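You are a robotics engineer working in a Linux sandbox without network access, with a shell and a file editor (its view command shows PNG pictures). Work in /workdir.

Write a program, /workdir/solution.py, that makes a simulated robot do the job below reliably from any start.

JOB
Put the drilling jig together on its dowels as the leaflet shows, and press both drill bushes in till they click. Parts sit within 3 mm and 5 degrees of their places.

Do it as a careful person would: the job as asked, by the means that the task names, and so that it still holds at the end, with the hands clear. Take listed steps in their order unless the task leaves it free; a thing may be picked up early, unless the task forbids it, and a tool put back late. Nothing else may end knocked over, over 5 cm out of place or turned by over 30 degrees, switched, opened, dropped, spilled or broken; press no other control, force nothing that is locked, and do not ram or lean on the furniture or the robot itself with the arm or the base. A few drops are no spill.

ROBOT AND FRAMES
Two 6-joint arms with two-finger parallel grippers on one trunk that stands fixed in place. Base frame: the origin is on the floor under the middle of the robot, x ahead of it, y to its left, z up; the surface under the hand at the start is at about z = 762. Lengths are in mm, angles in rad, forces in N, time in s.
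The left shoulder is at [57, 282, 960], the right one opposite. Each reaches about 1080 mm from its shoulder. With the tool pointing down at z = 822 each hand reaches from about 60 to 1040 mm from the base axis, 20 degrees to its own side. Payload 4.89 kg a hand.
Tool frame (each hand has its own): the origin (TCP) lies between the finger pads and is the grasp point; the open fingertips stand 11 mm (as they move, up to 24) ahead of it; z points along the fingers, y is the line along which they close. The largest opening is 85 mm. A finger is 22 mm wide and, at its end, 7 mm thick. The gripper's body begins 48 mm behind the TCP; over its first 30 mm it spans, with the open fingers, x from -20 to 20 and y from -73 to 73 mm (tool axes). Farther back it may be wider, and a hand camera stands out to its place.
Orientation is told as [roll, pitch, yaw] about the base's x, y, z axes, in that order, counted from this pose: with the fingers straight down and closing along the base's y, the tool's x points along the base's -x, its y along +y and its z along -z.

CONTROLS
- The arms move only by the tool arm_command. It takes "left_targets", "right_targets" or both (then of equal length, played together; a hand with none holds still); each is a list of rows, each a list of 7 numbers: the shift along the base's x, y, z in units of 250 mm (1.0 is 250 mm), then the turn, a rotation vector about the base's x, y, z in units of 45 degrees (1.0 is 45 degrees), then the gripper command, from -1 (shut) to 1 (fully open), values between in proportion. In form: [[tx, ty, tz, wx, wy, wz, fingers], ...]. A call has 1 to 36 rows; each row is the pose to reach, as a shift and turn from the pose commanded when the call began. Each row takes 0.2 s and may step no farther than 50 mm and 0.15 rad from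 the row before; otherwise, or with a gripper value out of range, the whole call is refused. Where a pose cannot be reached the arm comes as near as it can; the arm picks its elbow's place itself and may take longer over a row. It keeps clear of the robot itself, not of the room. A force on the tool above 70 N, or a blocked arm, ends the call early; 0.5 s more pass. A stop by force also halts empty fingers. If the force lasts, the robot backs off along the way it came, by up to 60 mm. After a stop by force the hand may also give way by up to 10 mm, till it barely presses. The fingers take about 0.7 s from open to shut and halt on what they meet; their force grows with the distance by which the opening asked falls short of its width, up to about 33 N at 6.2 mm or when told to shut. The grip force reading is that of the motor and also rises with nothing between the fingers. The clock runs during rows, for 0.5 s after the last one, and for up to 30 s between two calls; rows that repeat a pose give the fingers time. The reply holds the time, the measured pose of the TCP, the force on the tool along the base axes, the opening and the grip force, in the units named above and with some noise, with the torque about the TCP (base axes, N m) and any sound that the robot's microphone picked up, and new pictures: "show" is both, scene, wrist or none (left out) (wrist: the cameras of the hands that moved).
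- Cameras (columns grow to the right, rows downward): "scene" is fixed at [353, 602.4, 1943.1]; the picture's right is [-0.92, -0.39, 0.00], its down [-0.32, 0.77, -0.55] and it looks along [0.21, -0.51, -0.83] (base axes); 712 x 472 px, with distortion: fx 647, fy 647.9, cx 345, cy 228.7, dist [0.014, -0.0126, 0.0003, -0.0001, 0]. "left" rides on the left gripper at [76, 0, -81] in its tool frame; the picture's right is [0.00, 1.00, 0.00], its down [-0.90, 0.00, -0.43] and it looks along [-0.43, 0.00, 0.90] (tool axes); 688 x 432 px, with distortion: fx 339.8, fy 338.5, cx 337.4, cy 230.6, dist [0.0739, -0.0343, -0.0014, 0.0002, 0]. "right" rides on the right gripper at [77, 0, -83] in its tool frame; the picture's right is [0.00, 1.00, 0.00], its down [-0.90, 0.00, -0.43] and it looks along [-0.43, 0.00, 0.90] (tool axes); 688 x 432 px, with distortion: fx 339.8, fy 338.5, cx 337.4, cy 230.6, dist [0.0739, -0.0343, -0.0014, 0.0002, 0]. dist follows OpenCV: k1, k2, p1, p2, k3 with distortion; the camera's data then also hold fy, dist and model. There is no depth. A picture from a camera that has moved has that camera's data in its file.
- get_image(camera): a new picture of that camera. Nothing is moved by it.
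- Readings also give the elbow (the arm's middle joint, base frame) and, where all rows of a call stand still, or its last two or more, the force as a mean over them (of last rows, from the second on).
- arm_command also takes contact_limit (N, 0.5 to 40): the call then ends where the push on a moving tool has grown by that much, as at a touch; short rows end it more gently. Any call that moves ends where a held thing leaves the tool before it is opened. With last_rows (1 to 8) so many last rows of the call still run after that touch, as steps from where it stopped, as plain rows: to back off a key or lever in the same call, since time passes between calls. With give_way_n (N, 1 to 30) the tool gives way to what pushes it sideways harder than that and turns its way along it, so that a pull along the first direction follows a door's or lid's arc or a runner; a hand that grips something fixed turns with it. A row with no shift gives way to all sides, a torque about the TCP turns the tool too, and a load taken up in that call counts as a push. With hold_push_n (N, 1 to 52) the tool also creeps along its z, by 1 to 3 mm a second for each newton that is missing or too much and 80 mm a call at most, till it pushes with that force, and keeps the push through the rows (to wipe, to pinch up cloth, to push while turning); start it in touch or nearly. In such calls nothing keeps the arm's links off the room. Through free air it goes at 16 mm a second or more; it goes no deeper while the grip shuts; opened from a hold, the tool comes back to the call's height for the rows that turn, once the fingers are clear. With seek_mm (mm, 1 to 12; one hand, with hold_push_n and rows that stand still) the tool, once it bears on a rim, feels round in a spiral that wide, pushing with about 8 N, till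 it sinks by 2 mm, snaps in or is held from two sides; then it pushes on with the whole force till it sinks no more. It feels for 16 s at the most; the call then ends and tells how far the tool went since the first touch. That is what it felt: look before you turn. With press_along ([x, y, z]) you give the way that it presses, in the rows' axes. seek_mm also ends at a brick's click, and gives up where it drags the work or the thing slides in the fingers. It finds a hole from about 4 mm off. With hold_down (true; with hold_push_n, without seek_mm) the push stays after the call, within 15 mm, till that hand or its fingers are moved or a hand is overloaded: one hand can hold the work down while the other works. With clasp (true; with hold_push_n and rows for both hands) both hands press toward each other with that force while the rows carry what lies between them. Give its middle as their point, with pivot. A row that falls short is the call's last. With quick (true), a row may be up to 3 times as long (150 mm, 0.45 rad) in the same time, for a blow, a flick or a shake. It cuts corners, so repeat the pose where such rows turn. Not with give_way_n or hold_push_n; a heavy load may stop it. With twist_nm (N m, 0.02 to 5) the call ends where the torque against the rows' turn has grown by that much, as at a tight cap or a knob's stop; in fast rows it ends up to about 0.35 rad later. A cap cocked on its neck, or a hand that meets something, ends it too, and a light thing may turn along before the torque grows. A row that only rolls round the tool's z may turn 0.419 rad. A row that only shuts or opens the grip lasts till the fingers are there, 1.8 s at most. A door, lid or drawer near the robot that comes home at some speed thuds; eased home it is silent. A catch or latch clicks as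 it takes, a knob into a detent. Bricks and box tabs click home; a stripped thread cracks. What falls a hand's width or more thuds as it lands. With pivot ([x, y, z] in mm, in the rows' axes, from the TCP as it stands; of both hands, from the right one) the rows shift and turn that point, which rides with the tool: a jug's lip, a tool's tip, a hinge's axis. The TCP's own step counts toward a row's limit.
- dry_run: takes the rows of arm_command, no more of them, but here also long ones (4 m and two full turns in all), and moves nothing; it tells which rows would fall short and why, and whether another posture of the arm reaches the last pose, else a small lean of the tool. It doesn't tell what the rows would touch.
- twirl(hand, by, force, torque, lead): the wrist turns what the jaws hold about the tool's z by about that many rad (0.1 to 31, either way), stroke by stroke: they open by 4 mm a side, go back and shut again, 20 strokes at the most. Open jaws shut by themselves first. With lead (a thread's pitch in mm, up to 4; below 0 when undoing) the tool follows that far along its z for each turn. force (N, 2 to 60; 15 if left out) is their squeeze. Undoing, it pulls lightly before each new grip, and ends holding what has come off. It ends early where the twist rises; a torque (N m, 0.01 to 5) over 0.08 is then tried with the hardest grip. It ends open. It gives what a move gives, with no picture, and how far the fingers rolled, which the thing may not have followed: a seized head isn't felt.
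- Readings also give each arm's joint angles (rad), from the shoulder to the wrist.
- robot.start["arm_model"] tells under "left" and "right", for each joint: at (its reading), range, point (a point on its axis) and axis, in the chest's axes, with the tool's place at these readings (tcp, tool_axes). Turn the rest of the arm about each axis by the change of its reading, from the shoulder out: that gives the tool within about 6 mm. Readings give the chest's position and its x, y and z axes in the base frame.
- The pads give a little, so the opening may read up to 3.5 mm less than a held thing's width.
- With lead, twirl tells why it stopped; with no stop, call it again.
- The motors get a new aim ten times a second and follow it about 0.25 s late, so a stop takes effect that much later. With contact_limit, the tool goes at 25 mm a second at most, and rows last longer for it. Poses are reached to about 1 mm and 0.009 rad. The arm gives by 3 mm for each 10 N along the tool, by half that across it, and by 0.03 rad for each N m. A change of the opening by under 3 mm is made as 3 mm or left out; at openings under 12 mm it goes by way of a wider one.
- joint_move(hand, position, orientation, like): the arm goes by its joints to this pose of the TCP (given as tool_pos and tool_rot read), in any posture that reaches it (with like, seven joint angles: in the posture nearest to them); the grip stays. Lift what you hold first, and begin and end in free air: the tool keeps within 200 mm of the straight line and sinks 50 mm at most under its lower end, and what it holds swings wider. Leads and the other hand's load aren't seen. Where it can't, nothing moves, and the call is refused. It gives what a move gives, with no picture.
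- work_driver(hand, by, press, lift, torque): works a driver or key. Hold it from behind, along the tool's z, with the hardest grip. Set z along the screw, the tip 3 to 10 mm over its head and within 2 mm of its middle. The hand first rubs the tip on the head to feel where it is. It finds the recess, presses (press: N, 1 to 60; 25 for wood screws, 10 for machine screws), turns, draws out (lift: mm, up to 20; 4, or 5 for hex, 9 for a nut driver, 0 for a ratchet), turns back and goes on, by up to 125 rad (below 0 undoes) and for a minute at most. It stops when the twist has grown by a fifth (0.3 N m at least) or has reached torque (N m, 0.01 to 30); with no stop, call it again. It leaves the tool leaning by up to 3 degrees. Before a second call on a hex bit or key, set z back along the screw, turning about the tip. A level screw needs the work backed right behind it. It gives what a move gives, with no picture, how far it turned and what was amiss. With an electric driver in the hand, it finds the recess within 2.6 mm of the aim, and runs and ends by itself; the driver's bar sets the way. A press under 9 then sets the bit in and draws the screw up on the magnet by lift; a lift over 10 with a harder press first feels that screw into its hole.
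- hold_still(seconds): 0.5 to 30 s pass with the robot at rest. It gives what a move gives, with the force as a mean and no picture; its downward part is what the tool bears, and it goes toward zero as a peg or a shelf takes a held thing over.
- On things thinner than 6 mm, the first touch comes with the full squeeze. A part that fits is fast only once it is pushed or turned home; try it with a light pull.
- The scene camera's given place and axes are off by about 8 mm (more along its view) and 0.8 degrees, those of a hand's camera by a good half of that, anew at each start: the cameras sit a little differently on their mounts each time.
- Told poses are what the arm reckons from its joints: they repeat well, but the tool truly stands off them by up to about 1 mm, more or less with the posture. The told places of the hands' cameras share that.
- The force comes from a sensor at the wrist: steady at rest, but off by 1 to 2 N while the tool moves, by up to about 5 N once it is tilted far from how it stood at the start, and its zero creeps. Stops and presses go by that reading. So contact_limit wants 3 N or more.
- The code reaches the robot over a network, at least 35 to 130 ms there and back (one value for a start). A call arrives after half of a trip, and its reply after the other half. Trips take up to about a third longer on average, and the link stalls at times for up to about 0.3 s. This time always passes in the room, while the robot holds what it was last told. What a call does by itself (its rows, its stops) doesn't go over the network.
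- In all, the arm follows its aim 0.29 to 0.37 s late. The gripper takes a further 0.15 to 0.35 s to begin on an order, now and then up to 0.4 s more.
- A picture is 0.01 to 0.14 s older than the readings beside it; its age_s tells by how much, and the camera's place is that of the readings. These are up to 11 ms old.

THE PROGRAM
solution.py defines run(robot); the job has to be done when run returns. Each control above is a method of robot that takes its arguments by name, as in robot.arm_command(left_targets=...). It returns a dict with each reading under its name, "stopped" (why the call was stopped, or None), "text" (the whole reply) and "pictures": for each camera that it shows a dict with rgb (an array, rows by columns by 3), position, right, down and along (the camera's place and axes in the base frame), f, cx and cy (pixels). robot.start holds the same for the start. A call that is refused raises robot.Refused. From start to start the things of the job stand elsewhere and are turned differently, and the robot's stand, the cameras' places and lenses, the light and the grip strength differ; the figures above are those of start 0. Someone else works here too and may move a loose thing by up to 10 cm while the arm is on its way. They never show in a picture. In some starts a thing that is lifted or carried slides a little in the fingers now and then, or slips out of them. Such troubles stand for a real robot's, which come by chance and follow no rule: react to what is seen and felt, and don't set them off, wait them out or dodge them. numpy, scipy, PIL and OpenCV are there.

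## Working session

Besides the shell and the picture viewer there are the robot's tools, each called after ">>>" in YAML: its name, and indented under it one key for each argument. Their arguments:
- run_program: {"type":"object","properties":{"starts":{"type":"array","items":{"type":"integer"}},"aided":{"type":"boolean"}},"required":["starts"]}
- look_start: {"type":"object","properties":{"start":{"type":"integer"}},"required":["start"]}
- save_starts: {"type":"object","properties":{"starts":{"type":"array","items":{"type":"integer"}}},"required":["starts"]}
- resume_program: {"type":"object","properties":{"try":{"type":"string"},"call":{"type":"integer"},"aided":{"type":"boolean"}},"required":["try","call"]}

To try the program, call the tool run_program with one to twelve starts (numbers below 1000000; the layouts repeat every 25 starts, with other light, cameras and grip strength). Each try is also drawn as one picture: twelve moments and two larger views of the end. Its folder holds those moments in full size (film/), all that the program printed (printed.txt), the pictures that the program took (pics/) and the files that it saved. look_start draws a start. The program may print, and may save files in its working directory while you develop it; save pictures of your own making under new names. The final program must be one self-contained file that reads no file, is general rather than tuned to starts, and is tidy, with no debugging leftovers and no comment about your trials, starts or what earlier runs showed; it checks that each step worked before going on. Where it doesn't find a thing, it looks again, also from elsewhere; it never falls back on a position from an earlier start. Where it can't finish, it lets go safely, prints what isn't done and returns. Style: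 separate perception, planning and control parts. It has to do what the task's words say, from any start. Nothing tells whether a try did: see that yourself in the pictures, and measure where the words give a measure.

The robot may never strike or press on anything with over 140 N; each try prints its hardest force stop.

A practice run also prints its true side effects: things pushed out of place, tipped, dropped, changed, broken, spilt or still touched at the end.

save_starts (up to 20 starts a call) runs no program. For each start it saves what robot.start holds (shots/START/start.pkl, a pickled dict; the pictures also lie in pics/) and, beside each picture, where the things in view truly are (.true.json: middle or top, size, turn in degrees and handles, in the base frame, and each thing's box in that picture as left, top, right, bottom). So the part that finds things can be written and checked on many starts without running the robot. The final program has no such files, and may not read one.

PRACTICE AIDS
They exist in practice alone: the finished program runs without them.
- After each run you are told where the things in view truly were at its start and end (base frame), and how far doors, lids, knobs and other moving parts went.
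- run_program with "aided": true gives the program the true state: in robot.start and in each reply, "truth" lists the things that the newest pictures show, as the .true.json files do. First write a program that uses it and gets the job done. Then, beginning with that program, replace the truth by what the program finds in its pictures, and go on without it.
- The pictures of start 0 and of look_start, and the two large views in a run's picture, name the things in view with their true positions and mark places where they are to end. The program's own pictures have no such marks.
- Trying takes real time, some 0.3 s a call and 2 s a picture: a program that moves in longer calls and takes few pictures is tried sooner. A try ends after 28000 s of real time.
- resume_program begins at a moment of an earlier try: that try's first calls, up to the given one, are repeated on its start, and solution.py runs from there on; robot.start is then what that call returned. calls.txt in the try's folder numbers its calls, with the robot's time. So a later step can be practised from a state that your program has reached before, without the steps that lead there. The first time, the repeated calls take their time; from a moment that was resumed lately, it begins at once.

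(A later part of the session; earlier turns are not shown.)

```bash
cd /workdir && md5sum solution.py tmp/final_v4.py runs/042_start931019/solution.py && grep -H . runs/042_*/printed.txt && python - <<'E'
import glob,cv2,numpy as np,os
ims=[]
for d in sorted(glob.glob('/workdir/runs/042_*')):
    f=sorted(glob.glob(d+'/pics/*.png'),key=lambda p:int(os.path.basename(p).split('_')[0]))[-3]
    im=cv2.resize(cv2.imread(f),(480,302)); cv2.putText(im,d.split('start')[1],(5,20),0,0.6,(255,255,255),2); ims.append(im)
ims+= [np.zeros_like(ims[0])]*2
cv2.imwrite('/workdir/tmp/ends042.png',np.vstack([np.hstack(ims[i:i+4]) for i in range(0,12,4)]))
E
```

```text
2ecaf5883eedddcdb5c0de56a3439d5e  solution.py
2ecaf5883eedddcdb5c0de56a3439d5e  tmp/final_v4.py
2ecaf5883eedddcdb5c0de56a3439d5e  runs/042_start931019/solution.py
runs/042_start831101/printed.txt:Step 3: the dowel slipped out of the fingers.
runs/042_start831101/printed.txt:Step 8: the dowel slipped out of the fingers.
runs/042_start831101/printed.txt:The jig is put together.
runs/042_start842202/printed.txt:The jig is put together.
runs/042_start853305/printed.txt:The jig is put together.
runs/042_start864407/printed.txt:Step 14: the drill bush slipped out of the fingers.
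runs/042_start864407/printed.txt:The jig is put together.
runs/042_start875508/printed.txt:Step 5: the dowel slipped out of the fingers.
runs/042_start875508/printed.txt:The jig is put together.
runs/042_start886610/printed.txt:Step 14: the drill bush isn't where it was.
runs/042_start886610/printed.txt:The jig is put together.
runs/042_start897713/printed.txt:The jig is put together.
runs/042_start908814/printed.txt:Step 12: the bush bridge slipped out of the fingers.
runs/042_start908814/printed.txt:The jig is put together.
runs/042_start919917/printed.txt:The jig is put together.
runs/042_start931019/printed.txt:The jig is put together.
```

View /workdir/tmp/ends042.png

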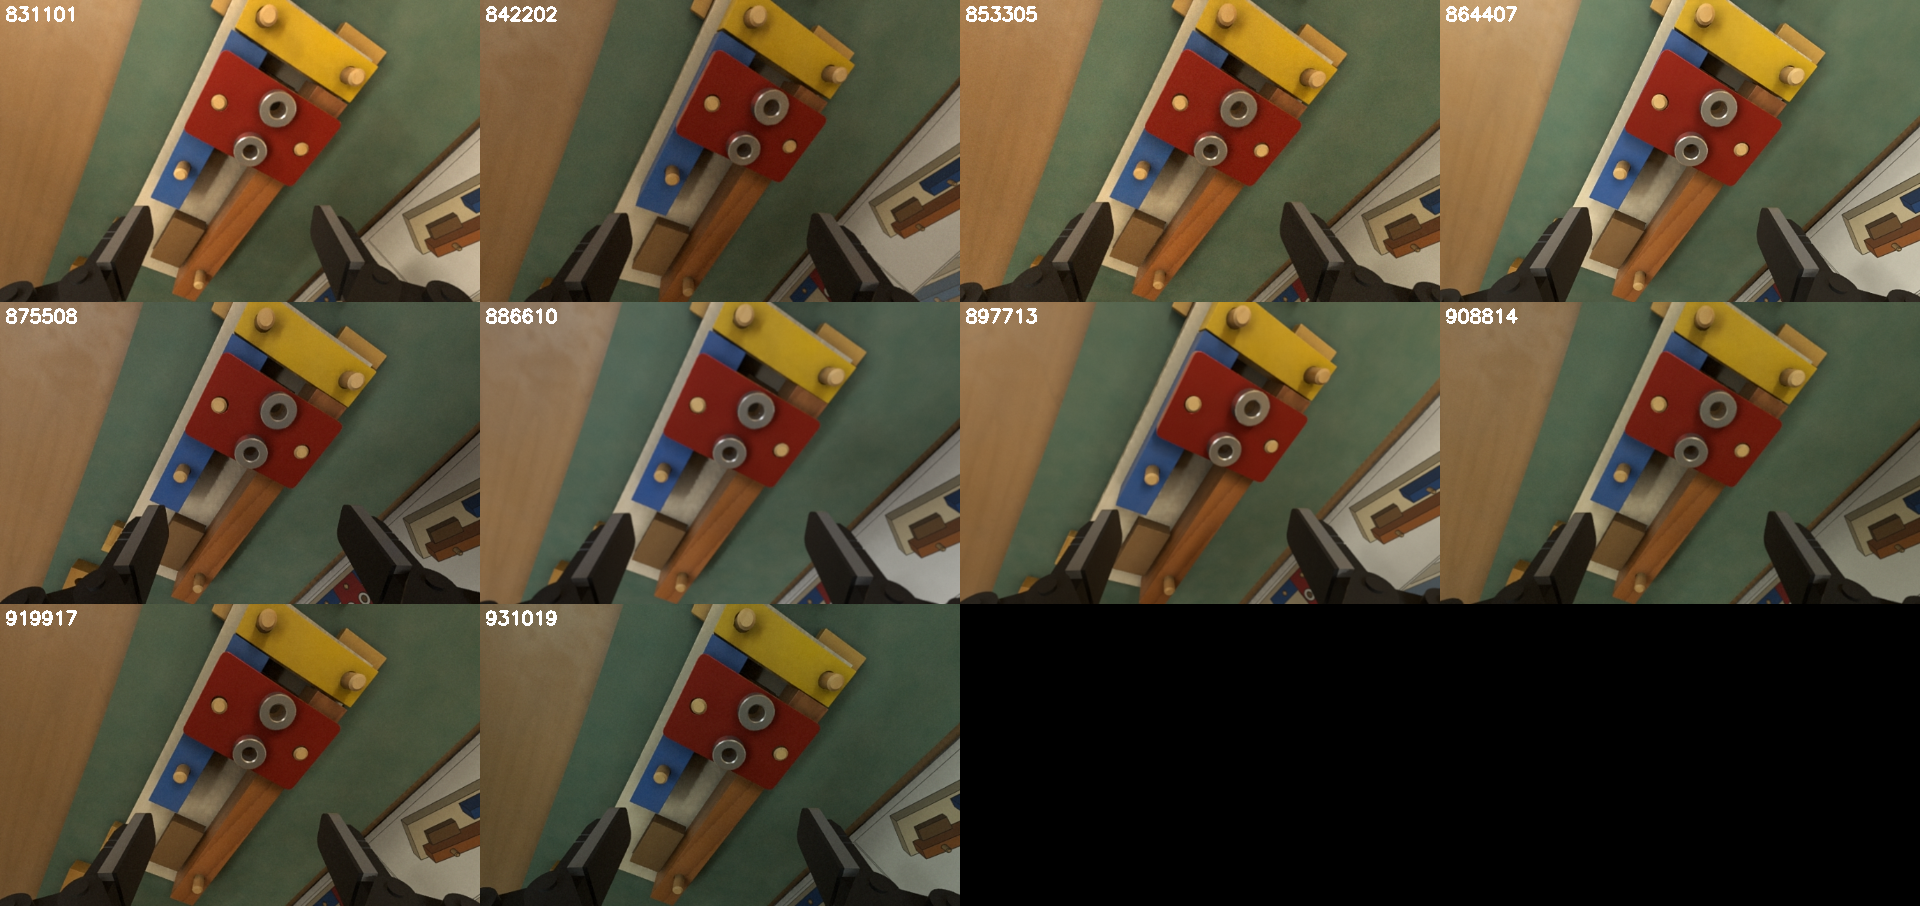

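View /workdir/runs/042_start831101/film.png

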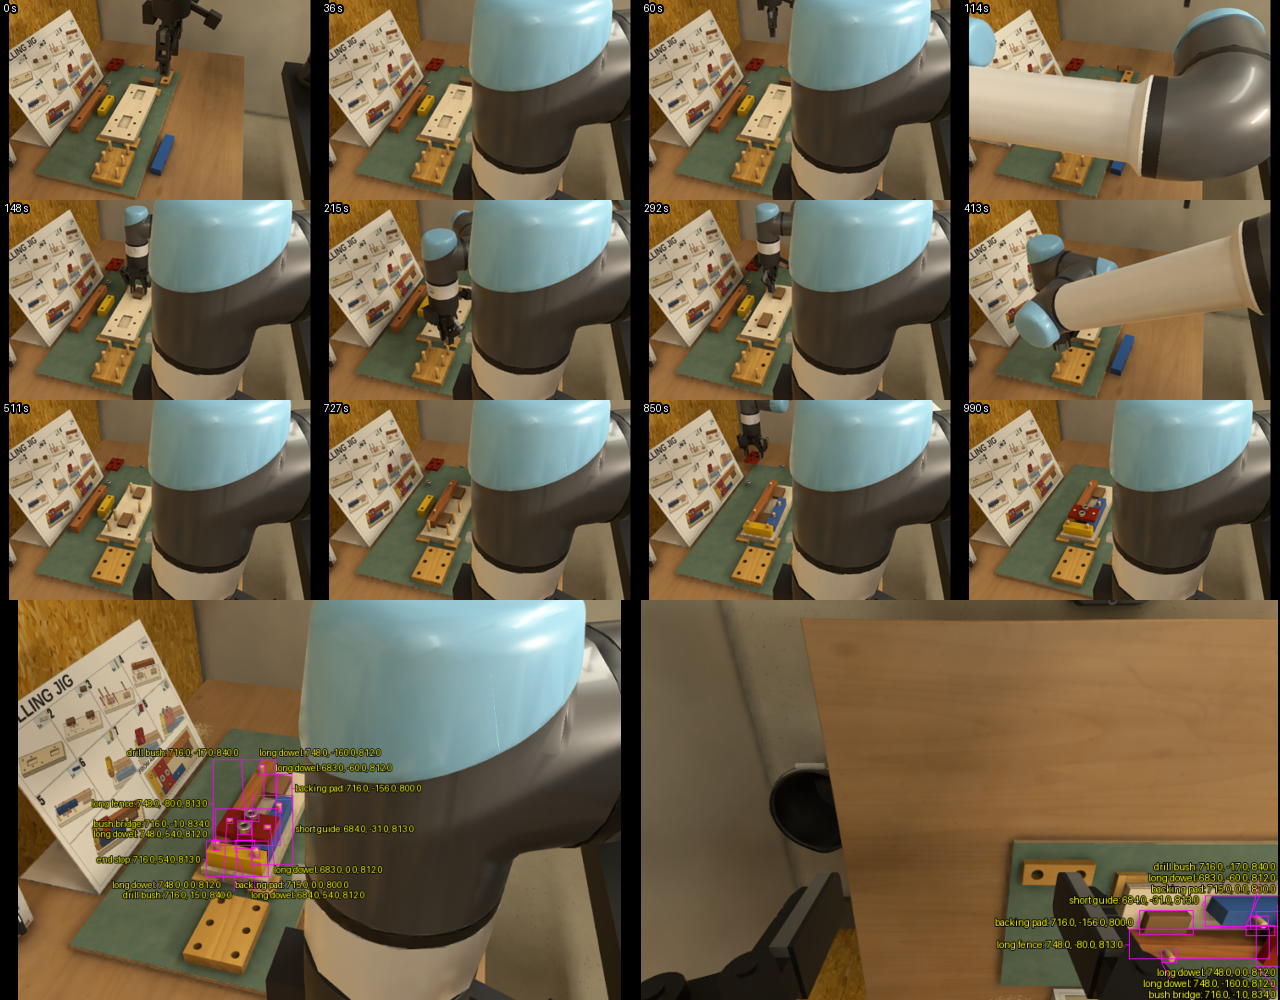

